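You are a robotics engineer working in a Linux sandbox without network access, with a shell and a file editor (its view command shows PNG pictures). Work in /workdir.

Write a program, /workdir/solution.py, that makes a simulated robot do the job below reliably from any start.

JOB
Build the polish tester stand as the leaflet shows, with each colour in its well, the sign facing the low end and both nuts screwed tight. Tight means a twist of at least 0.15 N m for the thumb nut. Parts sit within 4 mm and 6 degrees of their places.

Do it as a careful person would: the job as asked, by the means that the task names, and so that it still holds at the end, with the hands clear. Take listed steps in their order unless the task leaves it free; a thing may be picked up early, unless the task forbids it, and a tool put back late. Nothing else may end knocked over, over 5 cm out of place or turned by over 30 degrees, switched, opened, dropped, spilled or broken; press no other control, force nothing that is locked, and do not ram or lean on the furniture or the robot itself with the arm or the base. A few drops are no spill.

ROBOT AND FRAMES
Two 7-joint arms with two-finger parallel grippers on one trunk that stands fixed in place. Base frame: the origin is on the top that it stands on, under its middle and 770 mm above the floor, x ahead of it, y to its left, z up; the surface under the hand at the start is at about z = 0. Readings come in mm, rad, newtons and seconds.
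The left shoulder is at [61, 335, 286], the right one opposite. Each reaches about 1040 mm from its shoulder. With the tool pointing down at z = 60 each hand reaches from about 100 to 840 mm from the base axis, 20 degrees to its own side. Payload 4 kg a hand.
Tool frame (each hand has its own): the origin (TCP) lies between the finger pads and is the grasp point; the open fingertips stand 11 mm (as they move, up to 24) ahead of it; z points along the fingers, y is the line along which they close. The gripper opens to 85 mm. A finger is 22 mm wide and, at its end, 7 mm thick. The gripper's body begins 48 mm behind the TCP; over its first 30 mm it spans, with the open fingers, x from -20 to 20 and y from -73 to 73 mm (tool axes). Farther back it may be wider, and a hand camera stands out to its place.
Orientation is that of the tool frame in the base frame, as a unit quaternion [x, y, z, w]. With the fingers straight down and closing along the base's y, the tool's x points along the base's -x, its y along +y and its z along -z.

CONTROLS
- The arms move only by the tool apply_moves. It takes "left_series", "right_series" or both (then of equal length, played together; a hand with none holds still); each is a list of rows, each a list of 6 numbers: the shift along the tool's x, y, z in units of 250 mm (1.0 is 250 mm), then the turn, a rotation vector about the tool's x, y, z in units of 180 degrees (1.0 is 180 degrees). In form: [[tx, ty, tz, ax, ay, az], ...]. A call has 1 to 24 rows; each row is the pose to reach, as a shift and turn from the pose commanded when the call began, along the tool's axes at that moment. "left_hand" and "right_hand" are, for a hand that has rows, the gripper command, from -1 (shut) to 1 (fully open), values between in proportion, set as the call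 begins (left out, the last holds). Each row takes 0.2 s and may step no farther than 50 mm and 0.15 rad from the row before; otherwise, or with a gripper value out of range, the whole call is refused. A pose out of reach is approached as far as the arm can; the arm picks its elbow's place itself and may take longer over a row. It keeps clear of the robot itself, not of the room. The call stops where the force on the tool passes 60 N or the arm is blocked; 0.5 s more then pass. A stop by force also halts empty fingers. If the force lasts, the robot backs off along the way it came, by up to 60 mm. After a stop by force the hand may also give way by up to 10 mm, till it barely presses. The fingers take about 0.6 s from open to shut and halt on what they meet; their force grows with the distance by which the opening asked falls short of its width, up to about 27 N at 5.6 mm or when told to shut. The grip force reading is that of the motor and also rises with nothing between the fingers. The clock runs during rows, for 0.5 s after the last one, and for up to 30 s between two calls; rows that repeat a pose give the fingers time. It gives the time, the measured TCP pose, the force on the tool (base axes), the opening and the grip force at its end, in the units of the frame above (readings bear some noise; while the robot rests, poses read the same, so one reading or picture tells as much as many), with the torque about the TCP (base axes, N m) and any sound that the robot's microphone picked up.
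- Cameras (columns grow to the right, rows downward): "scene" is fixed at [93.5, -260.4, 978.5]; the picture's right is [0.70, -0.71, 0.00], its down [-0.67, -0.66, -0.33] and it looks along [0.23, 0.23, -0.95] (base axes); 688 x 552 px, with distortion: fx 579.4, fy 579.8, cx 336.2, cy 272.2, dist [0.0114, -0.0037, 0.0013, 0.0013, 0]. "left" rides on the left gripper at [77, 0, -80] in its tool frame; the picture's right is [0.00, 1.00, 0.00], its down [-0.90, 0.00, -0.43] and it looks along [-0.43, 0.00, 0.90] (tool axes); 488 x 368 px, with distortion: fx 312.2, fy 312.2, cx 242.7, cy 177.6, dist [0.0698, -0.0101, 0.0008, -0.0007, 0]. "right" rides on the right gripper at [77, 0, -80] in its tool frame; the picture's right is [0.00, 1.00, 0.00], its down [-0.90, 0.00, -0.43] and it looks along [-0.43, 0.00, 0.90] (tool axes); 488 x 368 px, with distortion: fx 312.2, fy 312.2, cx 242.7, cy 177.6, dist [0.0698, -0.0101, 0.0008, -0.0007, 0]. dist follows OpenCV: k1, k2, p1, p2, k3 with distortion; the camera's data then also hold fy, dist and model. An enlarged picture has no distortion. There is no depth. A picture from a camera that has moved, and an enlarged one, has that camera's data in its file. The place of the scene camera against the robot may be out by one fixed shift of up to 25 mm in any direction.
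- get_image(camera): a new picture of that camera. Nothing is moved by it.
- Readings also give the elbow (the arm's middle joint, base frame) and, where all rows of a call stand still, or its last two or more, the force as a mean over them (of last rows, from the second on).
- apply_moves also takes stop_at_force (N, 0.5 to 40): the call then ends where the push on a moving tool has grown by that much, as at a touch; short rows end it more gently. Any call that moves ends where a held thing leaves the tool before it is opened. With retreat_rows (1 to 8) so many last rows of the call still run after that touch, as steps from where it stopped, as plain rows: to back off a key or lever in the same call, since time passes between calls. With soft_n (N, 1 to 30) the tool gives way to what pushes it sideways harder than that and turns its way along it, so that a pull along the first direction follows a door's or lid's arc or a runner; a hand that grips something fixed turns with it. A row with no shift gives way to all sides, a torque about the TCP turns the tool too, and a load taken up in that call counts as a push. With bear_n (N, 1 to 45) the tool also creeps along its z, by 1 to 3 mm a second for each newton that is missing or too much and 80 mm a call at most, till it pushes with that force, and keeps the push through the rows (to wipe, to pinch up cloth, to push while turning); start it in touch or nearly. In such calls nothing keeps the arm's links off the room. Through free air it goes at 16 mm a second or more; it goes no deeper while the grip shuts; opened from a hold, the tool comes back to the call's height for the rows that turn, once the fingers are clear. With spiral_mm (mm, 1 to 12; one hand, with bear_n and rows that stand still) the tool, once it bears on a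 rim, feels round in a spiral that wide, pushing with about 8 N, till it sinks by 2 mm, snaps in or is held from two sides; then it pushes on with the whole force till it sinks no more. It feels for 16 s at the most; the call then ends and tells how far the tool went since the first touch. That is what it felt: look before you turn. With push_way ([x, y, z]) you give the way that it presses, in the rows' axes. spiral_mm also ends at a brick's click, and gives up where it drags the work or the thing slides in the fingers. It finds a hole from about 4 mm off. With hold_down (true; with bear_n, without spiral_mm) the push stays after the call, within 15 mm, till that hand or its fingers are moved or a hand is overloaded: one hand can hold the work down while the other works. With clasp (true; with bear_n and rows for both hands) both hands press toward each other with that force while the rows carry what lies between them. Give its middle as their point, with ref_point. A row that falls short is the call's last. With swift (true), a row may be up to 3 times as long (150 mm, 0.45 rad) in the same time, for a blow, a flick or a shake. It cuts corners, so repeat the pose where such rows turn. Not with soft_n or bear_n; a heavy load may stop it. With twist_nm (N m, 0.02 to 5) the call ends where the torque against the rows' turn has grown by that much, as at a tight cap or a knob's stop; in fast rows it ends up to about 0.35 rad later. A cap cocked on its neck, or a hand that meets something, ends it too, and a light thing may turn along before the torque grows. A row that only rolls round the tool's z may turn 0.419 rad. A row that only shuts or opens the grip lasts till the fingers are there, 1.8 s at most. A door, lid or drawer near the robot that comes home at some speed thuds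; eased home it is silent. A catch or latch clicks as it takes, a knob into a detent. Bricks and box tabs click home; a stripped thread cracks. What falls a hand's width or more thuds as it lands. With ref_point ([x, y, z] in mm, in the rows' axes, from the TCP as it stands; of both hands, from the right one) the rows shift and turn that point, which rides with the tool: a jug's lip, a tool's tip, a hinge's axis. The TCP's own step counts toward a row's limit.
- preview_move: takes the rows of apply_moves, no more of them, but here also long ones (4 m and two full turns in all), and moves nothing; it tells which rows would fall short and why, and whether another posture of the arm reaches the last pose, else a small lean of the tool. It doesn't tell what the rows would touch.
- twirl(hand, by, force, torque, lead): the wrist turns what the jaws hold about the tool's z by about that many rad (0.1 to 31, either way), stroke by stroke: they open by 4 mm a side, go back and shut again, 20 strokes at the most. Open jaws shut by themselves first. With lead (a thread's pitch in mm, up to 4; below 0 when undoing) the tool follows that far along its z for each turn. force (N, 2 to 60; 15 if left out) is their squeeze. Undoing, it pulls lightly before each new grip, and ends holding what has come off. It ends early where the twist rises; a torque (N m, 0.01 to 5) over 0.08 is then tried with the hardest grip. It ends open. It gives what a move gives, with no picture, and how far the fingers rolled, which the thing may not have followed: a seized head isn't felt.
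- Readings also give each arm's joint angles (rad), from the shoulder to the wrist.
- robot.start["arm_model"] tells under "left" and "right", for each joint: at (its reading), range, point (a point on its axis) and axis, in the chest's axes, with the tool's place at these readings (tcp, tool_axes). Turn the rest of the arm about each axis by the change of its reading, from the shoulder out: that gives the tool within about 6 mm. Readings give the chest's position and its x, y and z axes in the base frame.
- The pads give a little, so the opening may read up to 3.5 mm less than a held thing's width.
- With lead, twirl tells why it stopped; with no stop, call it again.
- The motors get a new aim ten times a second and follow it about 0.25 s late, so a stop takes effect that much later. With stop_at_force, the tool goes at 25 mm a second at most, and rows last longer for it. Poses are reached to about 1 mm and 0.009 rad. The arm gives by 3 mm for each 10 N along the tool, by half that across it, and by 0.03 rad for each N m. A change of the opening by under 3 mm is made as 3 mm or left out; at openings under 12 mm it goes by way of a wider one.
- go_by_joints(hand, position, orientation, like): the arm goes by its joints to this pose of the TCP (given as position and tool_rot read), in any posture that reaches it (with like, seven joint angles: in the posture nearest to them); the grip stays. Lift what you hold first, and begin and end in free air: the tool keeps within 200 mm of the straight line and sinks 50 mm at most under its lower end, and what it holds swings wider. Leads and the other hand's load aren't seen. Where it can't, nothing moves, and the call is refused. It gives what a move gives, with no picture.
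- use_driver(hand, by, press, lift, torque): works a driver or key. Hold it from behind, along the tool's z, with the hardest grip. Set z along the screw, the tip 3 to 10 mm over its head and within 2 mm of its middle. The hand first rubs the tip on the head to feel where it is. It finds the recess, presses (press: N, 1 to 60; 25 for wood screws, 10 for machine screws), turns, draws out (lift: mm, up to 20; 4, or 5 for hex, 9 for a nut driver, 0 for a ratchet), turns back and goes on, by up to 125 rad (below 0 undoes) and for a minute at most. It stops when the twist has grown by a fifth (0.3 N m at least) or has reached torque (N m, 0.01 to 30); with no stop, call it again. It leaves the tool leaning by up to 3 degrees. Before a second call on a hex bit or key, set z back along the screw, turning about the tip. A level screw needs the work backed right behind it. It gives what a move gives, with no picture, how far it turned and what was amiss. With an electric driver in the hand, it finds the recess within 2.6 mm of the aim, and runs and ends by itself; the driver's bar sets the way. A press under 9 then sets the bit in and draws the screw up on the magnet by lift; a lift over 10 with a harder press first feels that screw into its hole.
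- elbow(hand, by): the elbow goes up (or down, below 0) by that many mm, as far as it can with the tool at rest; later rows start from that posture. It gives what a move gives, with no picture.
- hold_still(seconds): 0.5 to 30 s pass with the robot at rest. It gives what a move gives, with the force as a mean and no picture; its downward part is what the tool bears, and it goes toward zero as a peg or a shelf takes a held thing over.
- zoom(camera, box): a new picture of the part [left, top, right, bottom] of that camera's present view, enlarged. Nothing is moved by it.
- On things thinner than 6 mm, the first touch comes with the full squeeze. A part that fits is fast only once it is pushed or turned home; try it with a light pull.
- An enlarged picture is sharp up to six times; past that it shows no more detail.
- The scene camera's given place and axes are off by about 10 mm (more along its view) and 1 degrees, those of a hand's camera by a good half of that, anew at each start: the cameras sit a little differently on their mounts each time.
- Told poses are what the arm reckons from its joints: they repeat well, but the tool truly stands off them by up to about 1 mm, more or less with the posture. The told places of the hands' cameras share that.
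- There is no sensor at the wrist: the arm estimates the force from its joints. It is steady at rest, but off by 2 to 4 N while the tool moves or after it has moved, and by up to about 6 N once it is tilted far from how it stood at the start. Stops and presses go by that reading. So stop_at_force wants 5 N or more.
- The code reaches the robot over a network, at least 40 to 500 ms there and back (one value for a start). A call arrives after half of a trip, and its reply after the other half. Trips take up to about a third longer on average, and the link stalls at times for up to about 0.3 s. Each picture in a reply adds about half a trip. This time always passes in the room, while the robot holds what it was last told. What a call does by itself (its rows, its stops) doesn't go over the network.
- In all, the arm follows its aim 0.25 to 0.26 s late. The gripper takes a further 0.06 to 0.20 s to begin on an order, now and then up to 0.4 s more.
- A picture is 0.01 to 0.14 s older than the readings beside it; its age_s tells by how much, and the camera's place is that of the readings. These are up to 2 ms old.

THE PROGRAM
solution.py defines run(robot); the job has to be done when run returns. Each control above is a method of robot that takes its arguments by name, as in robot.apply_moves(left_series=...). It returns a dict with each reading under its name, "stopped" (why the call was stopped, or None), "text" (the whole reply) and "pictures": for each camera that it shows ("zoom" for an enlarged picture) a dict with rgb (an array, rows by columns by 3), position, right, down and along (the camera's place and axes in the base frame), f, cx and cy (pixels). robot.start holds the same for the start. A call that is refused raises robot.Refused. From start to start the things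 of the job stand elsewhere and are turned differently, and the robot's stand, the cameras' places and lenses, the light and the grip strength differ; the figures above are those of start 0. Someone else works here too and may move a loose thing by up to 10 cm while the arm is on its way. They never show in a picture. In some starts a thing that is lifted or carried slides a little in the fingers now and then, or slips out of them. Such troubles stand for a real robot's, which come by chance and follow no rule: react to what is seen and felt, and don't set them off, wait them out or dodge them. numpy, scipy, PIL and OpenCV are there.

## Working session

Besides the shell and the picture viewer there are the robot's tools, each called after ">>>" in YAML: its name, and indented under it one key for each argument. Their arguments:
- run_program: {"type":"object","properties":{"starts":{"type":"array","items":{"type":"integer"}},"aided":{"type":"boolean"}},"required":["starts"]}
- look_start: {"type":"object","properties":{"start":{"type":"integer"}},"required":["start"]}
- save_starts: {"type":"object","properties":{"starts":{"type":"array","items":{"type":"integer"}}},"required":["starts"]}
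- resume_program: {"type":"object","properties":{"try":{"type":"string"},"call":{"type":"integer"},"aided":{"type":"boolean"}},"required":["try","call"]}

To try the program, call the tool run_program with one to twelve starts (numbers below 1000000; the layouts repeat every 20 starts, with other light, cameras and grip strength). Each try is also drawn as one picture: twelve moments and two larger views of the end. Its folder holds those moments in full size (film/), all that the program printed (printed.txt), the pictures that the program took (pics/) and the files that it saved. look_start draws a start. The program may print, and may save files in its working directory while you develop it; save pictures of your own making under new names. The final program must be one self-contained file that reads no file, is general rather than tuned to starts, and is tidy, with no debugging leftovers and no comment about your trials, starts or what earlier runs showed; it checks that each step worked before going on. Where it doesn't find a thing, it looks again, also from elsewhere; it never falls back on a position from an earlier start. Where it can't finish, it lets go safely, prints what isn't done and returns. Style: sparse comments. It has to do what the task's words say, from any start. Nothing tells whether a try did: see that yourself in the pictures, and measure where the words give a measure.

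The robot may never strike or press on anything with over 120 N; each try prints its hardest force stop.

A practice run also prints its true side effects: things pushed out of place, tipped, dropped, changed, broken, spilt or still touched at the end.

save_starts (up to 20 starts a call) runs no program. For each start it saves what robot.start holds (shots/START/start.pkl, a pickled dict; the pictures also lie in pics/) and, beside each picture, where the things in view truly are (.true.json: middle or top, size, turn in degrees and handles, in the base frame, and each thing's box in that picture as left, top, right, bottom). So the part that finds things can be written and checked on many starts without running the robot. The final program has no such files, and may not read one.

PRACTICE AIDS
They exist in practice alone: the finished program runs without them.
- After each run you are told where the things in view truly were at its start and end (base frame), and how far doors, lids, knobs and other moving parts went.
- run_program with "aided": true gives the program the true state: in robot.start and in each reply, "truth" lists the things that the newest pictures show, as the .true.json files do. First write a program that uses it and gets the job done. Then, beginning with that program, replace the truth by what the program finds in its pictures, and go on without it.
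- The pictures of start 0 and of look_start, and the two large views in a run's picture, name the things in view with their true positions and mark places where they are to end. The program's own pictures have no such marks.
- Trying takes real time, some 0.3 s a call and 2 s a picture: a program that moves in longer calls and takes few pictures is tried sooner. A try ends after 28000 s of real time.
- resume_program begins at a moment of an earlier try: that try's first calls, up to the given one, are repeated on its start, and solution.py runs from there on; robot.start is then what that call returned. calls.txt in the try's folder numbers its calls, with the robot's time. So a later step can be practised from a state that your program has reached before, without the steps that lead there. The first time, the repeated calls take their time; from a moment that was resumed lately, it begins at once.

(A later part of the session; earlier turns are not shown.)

View /workdir/tmp/a.png

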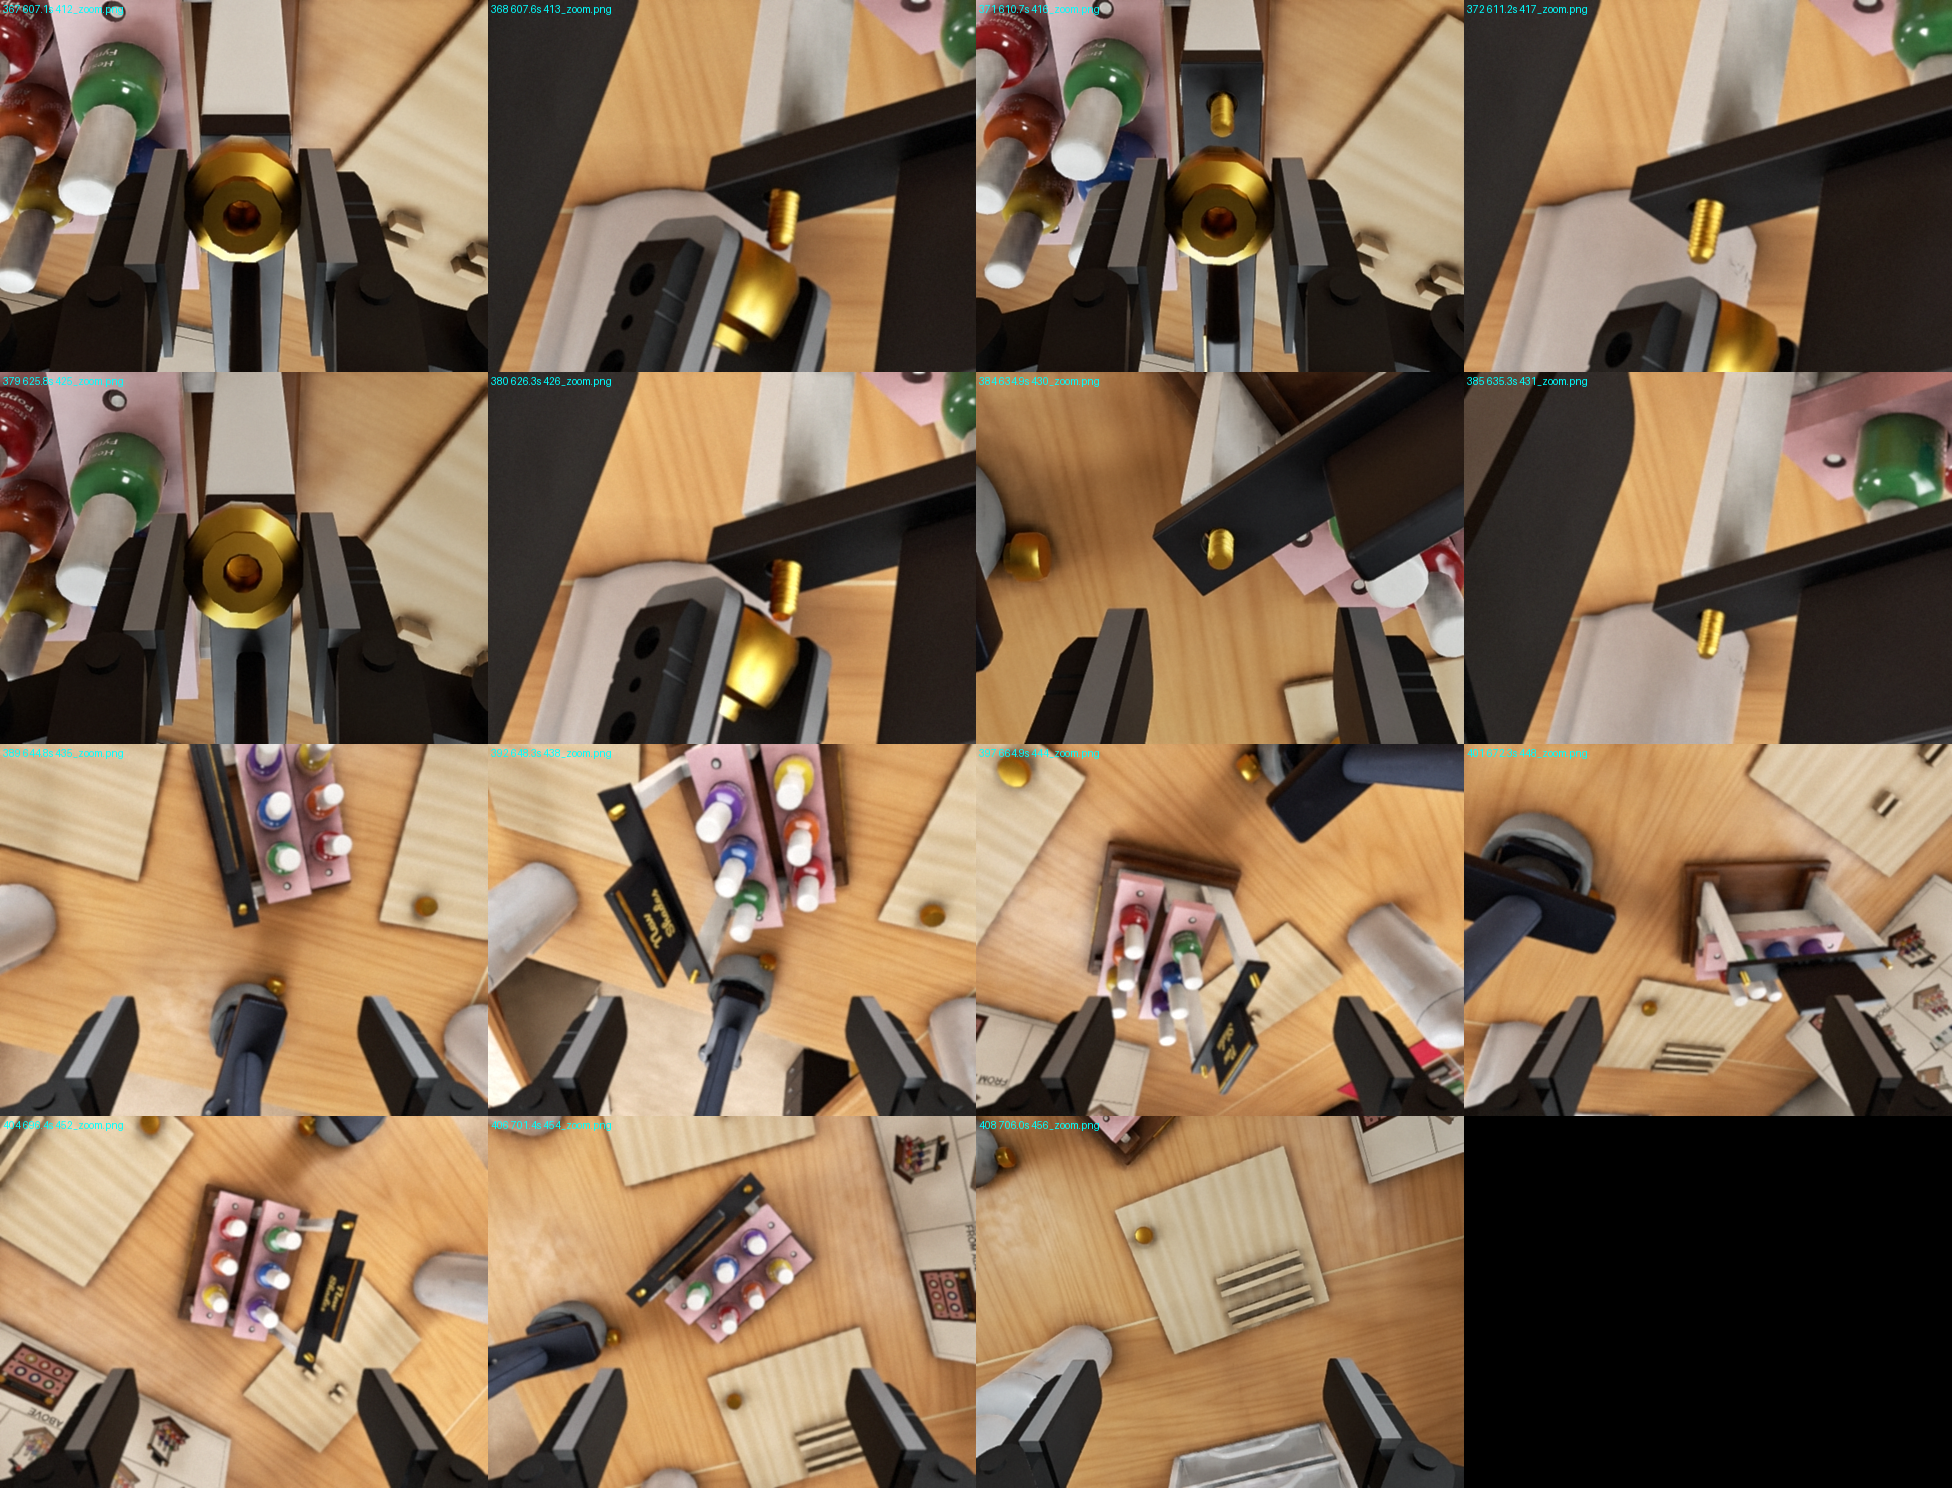

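```bash
cd /workdir && cat src/c_fit.py src/d_find.py
```

```text
# ---------------------------------------------------------------- pictures and fitting

def fingertip(gap):
    """How far ahead of the TCP the fingers end at this opening."""
    return np.interp(gap, [0, 20, 40, 60, 75, 85], [24, 23.5, 21.7, 18.3, 14.5, 11])


def camera_pose(picture):
    axes = np.array([picture[k] for k in ("right", "down", "along")]).T
    return pose(picture["position"], Rotation.from_matrix(axes).as_matrix())


@lru_cache
def finger_shape(gap):
    """The fingers and their links at one opening, as they stand in a picture's way."""
    g, z = gap / 2, fingertip(gap)
    one = [box(-11, 11, g + 1.2, g + 7, z - 38, z), box(-8, 8, g + 2, g + 15, z - 45, z - 8), box(-20, 20, g + 0.5, g + 34, z - 70, z - 38)]
    return Shape(one + [np.sort(b * (1, -1, 1), 0) for b in one])


class View:
    """One picture without distortion. T is the camera's pose; blinds are the pieces of the arms that may stand in its way."""

    def __init__(self, picture, mount, blinds):
        self.f, self.centre = picture["f"], np.array([picture["cx"], picture["cy"]])
        self.rgb = np.asarray(picture["rgb"], np.uint8)
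        self.size = np.array(self.rgb.shape[1::-1])
        self.told = camera_pose(picture)
        self.T = self.told @ mount
        self.blinds = blinds
        self.smooth = cv2.GaussianBlur(np.sqrt(self.rgb.astype(np.float32) + 8) * 24, (0, 0), 0.8)
        self.odds = None

    def project(self, P):
        Q = (P - self.T[:3, 3]) @ self.T[:3, :3]
        return self.f * Q[..., :2] / np.maximum(Q[..., 2:], 1) + self.centre

    def on_level(self, uv, z):
        D = np.c_[(np.atleast_2d(uv) - self.centre) / self.f, np.ones(len(np.atleast_2d(uv)))] @ self.T[:3, :3].T
        return self.T[:3, 3] + D * ((z - self.T[2, 3]) / np.minimum(D[:, 2], -1e-3))[:, None]

    def pull(self, P, normal):
        """How fast (px per mm) points move along their normals in the picture as they move in space."""
        Q = (P - self.T[:3, 3]) @ self.T[:3, :3]
        return (self.f / Q[:, 2:] * np.c_[normal, -np.sum(normal * Q[:, :2], 1) / Q[:, 2]]) @ self.T[:3, :3].T

    def pixel(self, p):
        """The size in mm of a pixel at point p."""
        return (p - self.T[:3, 3]) @ self.T[:3, 2] / self.f

    def sees(self, P, bodies, own=None, border=3):
        uv = self.project(P)
        seen = np.all((uv > border) & (uv < self.size - 1 - border), 1)
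        eye = self.T[:3, 3]
        for b in [*bodies, *self.blinds]:
            if seen.any():
                rays = unit(P[seen] - eye)
                if np.linalg.norm(np.cross(rays, b.middle - eye), axis=1).min() > b.shape.radius + 3:
                    continue
            back = inv(b.T)
            seen[seen] = ~b.shape.hides(carry(back, P[seen]), place(back, eye), -0.3 if b is own else 1.5 if b in self.blinds else 0.8)
        return seen

    def edges_of(self, body, bodies):
        """The body's visible edge samples: points in its own frame and their outward normals in the picture."""
        E = body.shape.outline(place(inv(body.T), self.T[:3, 3]))
        R, P = body.T[:3, :3], carry(body.T, E[:, 0])
        out = (E[:, 2] + E[:, 3]) @ R.T
        grounded = (P[:, 2] < 9.5) & (out[:, 2] < -0.5)
        keep = ~grounded & self.sees(P + 0.15 * out, [body] + [b for b in bodies if b is not body], body)
        E, P, out = E[keep], P[keep], out[keep]
        uv = self.project(P)
        along = self.project(P + E[:, 1] @ R.T) - uv
        normal = unit(along[:, ::-1] * (1, -1))
        normal *= np.where(np.sum((self.project(P + out) - uv) * normal, 1) < 0, -1, 1)[:, None]
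        keep = np.linalg.norm(along, axis=1) * self.pixel(body.middle) > 0.25
        return E[keep, 0], normal[keep]

    def strength(self, uv, normal, offsets):
        """How sharply the colour changes across each edge sample, at these offsets (px) along its normal."""
        total = 0
        for side in (-1.5, 0, 1.5):
            Q = (uv + side * normal[:, ::-1] * (1, -1))[:, None] + np.asarray(offsets)[:, None] * normal[:, None]
            total = total + sample(self.smooth, Q + 0.7 * normal[:, None]) - sample(self.smooth, Q - 0.7 * normal[:, None])
        return np.linalg.norm(total, axis=-1) / 3

    def match(self, uv, normal, reach):
        """For each edge sample, the offset (px) of the likeliest edge within reach, and a weight for it."""
        offsets = np.arange(-np.ceil(reach) - 1, np.ceil(reach) + 1.1, 0.5)
        S = self.strength(uv, normal, offsets)
        peak = (S[:, 1:-1] > S[:, :-2]) & (S[:, 1:-1] >= S[:, 2:])
        merit = peak * S[:, 1:-1] / (S[:, 1:-1] + 30) * np.exp(-0.5 * (offsets[1:-1] / (0.7 * reach)) ** 2)
        k, n = merit.argmax(1) + 1, np.arange(len(uv))
        a, b, c = S[n, k - 1], S[n, k], S[n, k + 1]
        found = offsets[k] + 0.25 * (a - c) / np.minimum(a - 2 * b + c, -1e-6)
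        return np.where(merit.max(1) > 0, found, 0), (merit.max(1) > 0) * b ** 2 / (b ** 2 + 14 ** 2)


def sample(image, uv):
    flat = np.asarray(uv, np.float32).reshape(-1, 2)
    grid = np.zeros((-(-max(len(flat), 1) // 1024) * 1024, 2), np.float32)
    grid[:len(flat)] = flat
    got = cv2.remap(image, grid.reshape(-1, 1024, 2), None, cv2.INTER_LINEAR, borderMode=cv2.BORDER_REPLICATE)
    return got.reshape(-1, *image.shape[2:])[:len(flat)].reshape(*np.shape(uv)[:-1], *image.shape[2:])


def moved(frame, motion):
    return frame @ pose(motion[:3], turn(motion[3:])) @ inv(frame)


def motion_rows(frame, P, pull):
    return np.c_[pull @ frame[:3, :3], np.cross(P - frame[:3, 3], pull) @ frame[:3, :3]]


class Freedom:
    """A rigid motion that a fit may give to some bodies or views: shifts (mm) and turns (degrees) in a frame, with their spreads."""

    def __init__(self, things, frame, shift, tilt):
        self.things = list(things)
        self.frames = dict(zip(map(id, self.things), frame if isinstance(frame, list) else [frame] * len(self.things)))
        self.spread = np.r_[np.broadcast_to(shift, 3), rad(np.broadcast_to(tilt, 3))] + 1e-6
        self.moved = np.zeros(6)

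    def rows(self, thing, P, pull):
        if id(thing) not in self.frames:
            return np.zeros((len(P), 6))
        return motion_rows(self.frames[id(thing)], P, pull)

    def apply(self, step):
        self.moved += step
        for thing in self.things:
            thing.T = moved(self.frames[id(thing)], step) @ thing.T


def pair_edges(views, bodies, others, reach):
    """Model edge samples paired with picture edges found within reach (mm)."""
    pairs = []
    for view in views:
        for body in bodies:
            X, normal = view.edges_of(body, [*bodies, *others])
            if len(X):
                uv, pixel = view.project(carry(body.T, X)), view.pixel(body.middle)
                offset, weight = view.match(uv, normal, max(1.5, reach / pixel))
                pairs.append((view, body, X, normal, uv + offset[:, None] * normal, weight, max(0.5, 0.4 * reach / pixel)))
    return pairs


def adjust(pairs, freedoms, rounds=3, trust=1.0):
    """Robust least squares over the freedoms. Returns the covariance of their motions."""
    prior = np.concatenate([f.spread for f in freedoms]) ** -2.0
    H = np.diag(prior)
    for _ in range(rounds):
        H, g = np.diag(prior), -prior * np.concatenate([f.moved for f in freedoms])
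        for view, body, X, normal, target, weight, scale in pairs:
            P = carry(body.T, X)
            miss, pull = np.sum((target - view.project(P)) * normal, 1), view.pull(P, normal)
            J = np.hstack([f.rows(body, P, pull) - f.rows(view, P, pull) for f in freedoms])
            w = weight / (1 + (miss / (scale * trust)) ** 2) / (2 * scale) ** 2
            H, g = H + J.T * w @ J, g + J.T @ (w * miss)
        for f, step in zip(freedoms, np.linalg.solve(H, g).reshape(-1, 6)):
            f.apply(step)
    return np.linalg.inv(H)


def fit(views, bodies, freedoms, others=(), reaches=(3, 1.5, 0.8, 0.5)):
    for reach in reaches:
        covariance = adjust(pair_edges(views, bodies, others, reach), freedoms)
    return covariance


def agreement(views, body, others=(), within=0.5):
    """The share of the body's visible edge samples that lie on a picture edge, and their number. Edges of all directions count alike."""
    shares, counts = [0.0], [1e-9]
    for view, _, X, normal, target, weight, _ in pair_edges(views, [body], others, 1.5 * within):
        hits = weight * (np.abs(np.sum((target - view.project(carry(body.T, X))) * normal, 1)) < max(1.0, within / view.pixel(body.middle)))
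        angle = np.arctan2(normal[:, 1], normal[:, 0])
        group = np.rint((angle - np.angle(np.exp(2j * angle).sum()) / 2) / (np.pi / 4)) % 4
        for k in set(group):
            shares.append(hits[group == k].mean())
            counts.append(np.sum(group == k))
    return np.average(shares, weights=np.minimum(counts, 25)), sum(counts)


def likeness(views, body, others=(), within=0.5):
    """The agreement in each picture, averaged by how much of the body shows there."""
    shares, counts = np.array([agreement([view], body, others, within) for view in views]).T
    return shares @ np.minimum(counts, 40) / (np.minimum(counts, 40).sum() + 5)


def snap(views, bodies, frame, motions, others=()):
    """Tries these small motions (n, 6) of the bodies in a frame and keeps the one that puts most edges on picture edges."""
    score = np.zeros(len(motions), np.float32)
    for view in views:
        for body in bodies:
            X, normal = view.edges_of(body, [*bodies, *others])
            X, normal = X[::1 + len(X) // 200], normal[::1 + len(X) // 200]
            if len(X):
                P = carry(body.T, X)
                slide = motions.astype(np.float32) @ motion_rows(frame, P, view.pull(P, normal)).T.astype(np.float32)
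                reach = int(min(np.abs(slide).max(), 90)) + 2
                S = view.strength(view.project(P), normal, np.arange(-reach, reach + 1.0))
                S = cv2.GaussianBlur(S / (S + 25), (0, 1), max(0.5, 0.4 / view.pixel(body.middle)))
                index = np.clip(slide + (reach + 0.5), 0, 2 * reach).astype(np.int32) + np.arange(len(X), dtype=np.int32) * (2 * reach + 1)
                score += S.take(index).sum(1)
    size = np.abs(motions / (np.abs(motions).max(0) + 1e-9)).max(1)
    best = motions[np.argmax(score * (1 - 0.03 * size))]
    for body in bodies:
        body.T = moved(frame, best) @ body.T


def lattice(x=(0, 1), y=(0, 1), z=(0, 1), roll=(0, 1), pitch=(0, 1), yaw=(0, 1)):
    """All motions within (range, step) of each shift (mm) and turn (degrees)."""
    axes = [np.arange(-int(r / s), int(r / s) + 1) * s for r, s in (x, y, z, roll, pitch, yaw)]
    return np.stack(np.meshgrid(*axes), -1).reshape(-1, 6) * np.r_[1, 1, 1, rad([1, 1, 1])]


# ---------------------------------------------------------------- finding things by their colours

# Each colour as it looks beside wood of colour WOOD: two shades that it ranges between, and how far it strays from them.
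WOOD = (195, 150, 98)
PALETTE = {"wood": ((200, 160, 111), (170, 124, 76), 0.028), "board": ((206, 187, 152), (137, 112, 84), 0.028),
           "white": ((232, 230, 225), (180, 171, 157), 0.028),
           "brown": ((150, 98, 66), (108, 65, 38), 0.036), "pink": ((224, 194, 195), (134, 94, 97), 0.023),
           "black": ((92, 93, 95), (22, 18, 15), 0.055), "gold": ((156, 105, 29), (125, 74, 9), 0.055),
           "red": ((135, 58, 47), (151, 26, 26), 0.064), "orange": ((190, 104, 58), (183, 76, 22), 0.05),
           "yellow": ((172, 143, 62), (178, 140, 25), 0.055), "green": ((80, 100, 62), (60, 115, 63), 0.075),
           "blue": ((70, 80, 100), (48, 76, 130), 0.057), "purple": ((104, 74, 100), (88, 50, 110), 0.065)}


def tone(rgb):
    """Brightness and two colour ratios."""
    return np.log(np.asarray(rgb, np.float32) + 10) @ np.array([[0.1, 1, 0], [0.1, -1, 1], [0.1, 0, -1]], np.float32)


def wood_tone(view, guess, steady):
    """The tone of the table's wood in a picture. With steady, only its brightness may differ from the guess."""
    F = tone(cv2.blur(view.rgb, (3, 3))[::4, ::4]).reshape(-1, 3)
    for width in (0.08, 0.08) if steady else (0.2, 0.12, 0.08):
        like = F[(np.linalg.norm((F - guess)[:, 1:], axis=1) < width) & (np.abs(F[:, 0] - guess[0]) < 0.15)]
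        if len(like) > 300:
            guess = np.r_[np.median(like[:, 0]), guess[1:]] if steady else np.median(like, 0)
    return guess


def colour_odds(rgb, wood):
    """For each colour of the palette, the chance that these pixels show it."""
    F = tone(rgb) - np.float32(wood) + tone(WOOD)
    odds = {}
    for name, (a, b, stray) in PALETTE.items():
        D, along = F - tone(a), tone(b) - tone(a)
        length = float(np.linalg.norm(along))
        t = D @ (along / length)
        far = np.einsum("...k,...k", D, D) - t * t + (t - np.clip(t, 0, length)) ** 2
        odds[name] = 1 / np.square(np.square(1 + far / (5 * stray ** 2))) / (stray ** 2 * (length + 2.5 * stray))
    odds["black"] += 3 * np.clip((tone((55, 55, 55))[0] - F[..., 0]) / 0.1, 0, 1)
    total = sum(odds.values()) + 0.3
    return {name: p / total for name, p in odds.items()}


def odds_of(view):
    if view.odds is None:
        view.odds = colour_odds(cv2.GaussianBlur(view.rgb, (0, 0), 0.7), view.wood)
    return view.odds


def clear_of(view, bodies):
    """A picture that is 0 where these bodies or the arms stand and 1 elsewhere."""
    mask = np.ones(view.rgb.shape[:2], np.uint8)
    for body in [*bodies, *view.blinds]:
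        for corners in body.shape.silhouette():
            P = carry(body.T, corners)
            if view.pixel(P).max() * view.f > 20:
                cv2.fillConvexPoly(mask, cv2.convexHull(np.rint(np.clip(view.project(P), -1e5, 1e5)).astype(np.int32)), 0)
    return cv2.erode(mask, np.ones((3, 3), np.uint8)).astype(np.float32)


class Evidence:
    """The chance of each colour on level planes over a part of the table, from several views, known bodies left out."""

    def __init__(self, views, lo, hi, cell, known):
        self.views, self.lo, self.cell = views, np.asarray(lo, float), cell
        self.size = tuple(np.ceil((np.asarray(hi) - lo) / cell).astype(int) + 1)
        self.masks = [clear_of(v, known) for v in views]
        self.pictures, self.levels = {}, {}

    def warped(self, pictures, z):
        total = np.zeros(self.size[::-1], np.float32)
        for view, picture in zip(self.views, pictures):
            K = np.array([[view.f, 0, view.centre[0]], [0, view.f, view.centre[1]], [0, 0, 1]])
            H = K @ inv(view.T)[:3] @ np.array([[self.cell, 0, self.lo[0]], [0, self.cell, self.lo[1]], [0, 0, z], [0, 0, 1]])
            total += cv2.warpPerspective(picture, H, self.size, flags=cv2.INTER_LINEAR | cv2.WARP_INVERSE_MAP)
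        return total

    def level(self, colour, z):
        z = round(z / 5) * 5
        if colour not in self.pictures:
            self.pictures[colour] = [odds_of(v)[colour] * m for v, m in zip(self.views, self.masks)]
        if z not in self.levels:
            self.levels[z] = self.warped(self.masks, z) + 0.15
        if (colour, z) not in self.levels:
            self.levels[colour, z] = (self.warped(self.pictures[colour], z) + 0.03) / self.levels[z]
        return self.levels[colour, z]


def border(points, offset, count=32):
    """Level points spread along the outline of some points, so far outside it."""
    corners = cv2.convexHull(points[:, :2].astype(np.float32))[:, 0]
    rim = np.concatenate([np.linspace(a, b, 2 + int(np.linalg.norm(b - a)))[:-1] + offset * unit((b - a)[::-1] * (1, -1))
                          for a, b in zip(corners, np.roll(corners, -1, 0))])
    return np.c_[rim[np.linspace(0, len(rim), count, endpoint=False).astype(int)], np.zeros(count)]


def patches_of(body):
    """The colours that a body shows, each with points where it does."""
    shape, P = body.shape, body.shape.skin
    if shape in PLATES:
        P = border(shape.edges[:, 0], -8, 48) + shape.boxes[0, 1, 2] * UP
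    patches = [(body.colour, P)]
    if shape is BOTTLE:
        patches = [(body.colour, P[P[:, 2] < 34]), ("white", P[P[:, 2] > 42])]
    return [(colour, carry(body.T, P)) for colour, P in patches]


def pattern(bodies):
    """The bodies' coloured patches, then a ring of points round the first body where its colour should have ended."""
    first, edge = bodies[0], bodies[0].shape.edges[:, 0]
    if first.shape in PLATES:
        around = carry(first.T, border(edge, 8, 48) + first.shape.boxes[0, 1, 2] * UP)
    else:
        around = border(carry(first.T, edge), 7) + (first.heights[0] + 6) * UP
    return [patch for b in bodies for patch in patches_of(b)] + [(first.colour, around)]


def search(views, bodies, headings, lo, hi, known=(), cell=4.0, count=2):
    """The likeliest places between lo and hi for a group of bodies that is given at the origin, as (score, motion)."""
    patches = pattern(bodies)
    pad = int(max(np.linalg.norm(P[:, :2], axis=1).max() for _, P in patches) / cell) + 2
    evidence = Evidence(views, np.asarray(lo) - pad * cell, np.asarray(hi) + pad * cell, cell, known)
    layers = [[evidence.level(colour, z) for z in P[:, 2]] for colour, P in patches]
    nx, ny = np.array(evidence.size) - 2 * pad
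    best, facing = np.full((ny, nx), -1, np.float32), np.zeros((ny, nx))
    for a in headings:
        means = np.zeros((len(patches), ny, nx), np.float32)
        for mean, (_, P), levels in zip(means, patches, layers):
            for (i, j), level in zip(np.rint(carry(rz(a), P)[:, :2] / cell).astype(int) + pad, levels):
                cv2.scaleAdd(level[j:j + ny, i:i + nx], 1 / len(P), mean, mean)
        score = means[:-1].prod(0) ** (1 / (len(means) - 1)) * (1 - 0.8 * means[-1])
        facing[score > best] = a
        best = np.maximum(best, score)
    found, r = [], int(max(22, bodies[0].shape.radius / 2) / cell)
    for _ in range(count):
        j, i = np.unravel_index(best.argmax(), best.shape)
        found.append((float(best[j, i]), at(lo[0] + i * cell, lo[1] + j * cell) @ rz(facing[j, i])))
        best[max(j - r, 0):j + r + 1, max(i - r, 0):i + r + 1] = -1
    return found


def headings_for(shape, rest):
    level = abs(rest[2, 2]) > 0.99
    if shape in ROUND and level:
        return [0.0]
    return np.arange(0, np.pi if level and shape in (BASE, TRAY, BRACE, SIGN) else 2 * np.pi, min(0.25, 7 / shape.radius))


def presence(view, body, others):
    """How much of its colour a body shows where it is thought to be. None if too little of it is in view."""
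    colour, P = patches_of(body)[0]
    seen = view.sees(P, others, border=8)
    return float(sample(odds_of(view)[colour], view.project(P[seen])).mean()) if seen.mean() > 0.45 else None


def guess_poses(views, part, known, near, count=4):
    """Poses, of any turn, in which a part fills the space near a point where the pictures show its colour and no known body does."""
    cell, shape, rng = 4.0, part.shape, np.random.default_rng(0)
    lo, size = np.r_[near[:2] - 180, -2 * cell], np.array([91, 91, 56])
    P = lo + cell * np.indices(size).reshape(3, -1).T
    solid = P[:, 2] < -1
    for body in known:
        close = np.linalg.norm(P - body.middle, axis=1) < body.shape.radius
        solid[close] |= body.shape.distance(carry(inv(body.T), P[close])) < -1.5
    patches, spaces = patches_of(Body(shape, UPRIGHT, part.colour)), []
    seen = [view.sees(P, [b for b in known if b.colour]) for view in views]
    for colour, _ in patches:
        votes = np.zeros(len(P), np.float32)
        for view, shown in zip(views, seen):
            vote = (np.minimum(2 * odds_of(view)[colour], 1) - 0.5) * clear_of(view, [b for b in known if b.colour == colour])
            votes[shown] += sample(vote, view.project(P[shown]))
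        spaces.append(np.where(solid, -len(views), votes).reshape(size))
    points = [np.r_[Q, rim] for (_, Q), rim in zip(patches, rims_of(shape))]

    def score(R, p):
        cells = [np.clip(np.rint((Q @ R.transpose(0, 2, 1) + p[:, None] - lo) / cell), 0, size - 1).astype(int) for Q in points]
        return sum(space[c[..., 0], c[..., 1], c[..., 2]].mean(1) * weight for space, c, weight in zip(spaces, cells, (1, 0.5)))

    likely = np.maximum(uniform_filter(spaces[0], 2).ravel(), 1e-3).astype(float) ** 4
    R = Rotation.random(40000, rng).as_matrix()
    p = rng.choice(P, len(R), p=likely / likely.sum()) - np.einsum("nij,nj->ni", R, rng.choice(points[0], len(R)))
    for spread, keep in zip(np.geomspace(12, 1.5, 14), np.geomspace(600, 150, 14).astype(int)):
        best = np.argsort(-score(R, p))[:keep]
        R, p = R[best, None], p[best, None]
        jitter = rng.normal(size=(2, keep, 30, 3)) * (np.arange(30) > 0)[:, None] * spread
        turned = turn(jitter[0].reshape(-1, 3) / shape.radius).reshape(keep, 30, 3, 3) @ R
        p = p + (R - turned) @ shape.middle + jitter[1] / 2
        pick = score(turned.reshape(-1, 3, 3), p.reshape(-1, 3)).reshape(keep, 30).argmax(1)
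        R, p = turned[np.arange(keep), pick], p[np.arange(keep), pick]
    poses = []
    for k in np.argsort(-score(R, p)):
        T = pose(p[k], R[k])
        if len(poses) < count and all(np.dot(apart(other, nearest_twin(shape, T, other)), (1, shape.radius)) > 14 for other in poses):
            poses.append(T)
    return poses


def rims_of(shape):
    """Points just inside a shape's edges, for each of its patches."""
    E = shape.edges[::1 + len(shape.edges) // 70]
    P = E[:, 0] - 1.2 * (E[:, 2] + E[:, 3])
    return [P[P[:, 2] < 34], P[P[:, 2] > 42]] if shape is BOTTLE else [P]


def sheet(view, T, us, vs):
    """The picture's colours on a grid in the plane z = 0 of a frame, a row for each v."""
    P = carry(T, np.stack([*np.meshgrid(us, vs), np.zeros((len(vs), len(us)))], -1))
    return sample(view.rgb.astype(np.float32), view.project(P)), P


def gold_strip(view, T):
    """How much yellower the middle of the base's -y edge is than the rest of that edge."""
    us = np.arange(-76, 77, 2.0)
    rgb, P = sheet(view, T @ at(z=FLOOR_Z - 1), us, np.arange(-86, -78, 0.5))
    seen = view.sees(P[8], [])
    yellow = np.log((rgb[..., 1] + 10) / (rgb[..., 2] + 10))
    middle, ends = seen & (abs(us) < 41), seen & (abs(us) > 50)
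    if middle.sum() < 20 or ends.sum() < 8:
        return 0.0
    return float((np.median(yellow[:, middle], 1) - np.median(yellow[:, ends], 1)).max())


def lettering(view, T):
    """How much the middle of the sign's -y face stands out from its margins."""
    us = np.arange(-35, 35.1, 0.5)
    rgb, _ = sheet(view, T @ at(y=-4) @ rx(QUARTER), us, np.arange(15, 46, 0.5))
    warm = rgb[..., 0] + rgb[..., 1] - 1.5 * rgb[..., 2]
    return float(np.percentile(warm[:, abs(us) < 17], 88) - np.percentile(warm[:, abs(us) > 25], 70))
```

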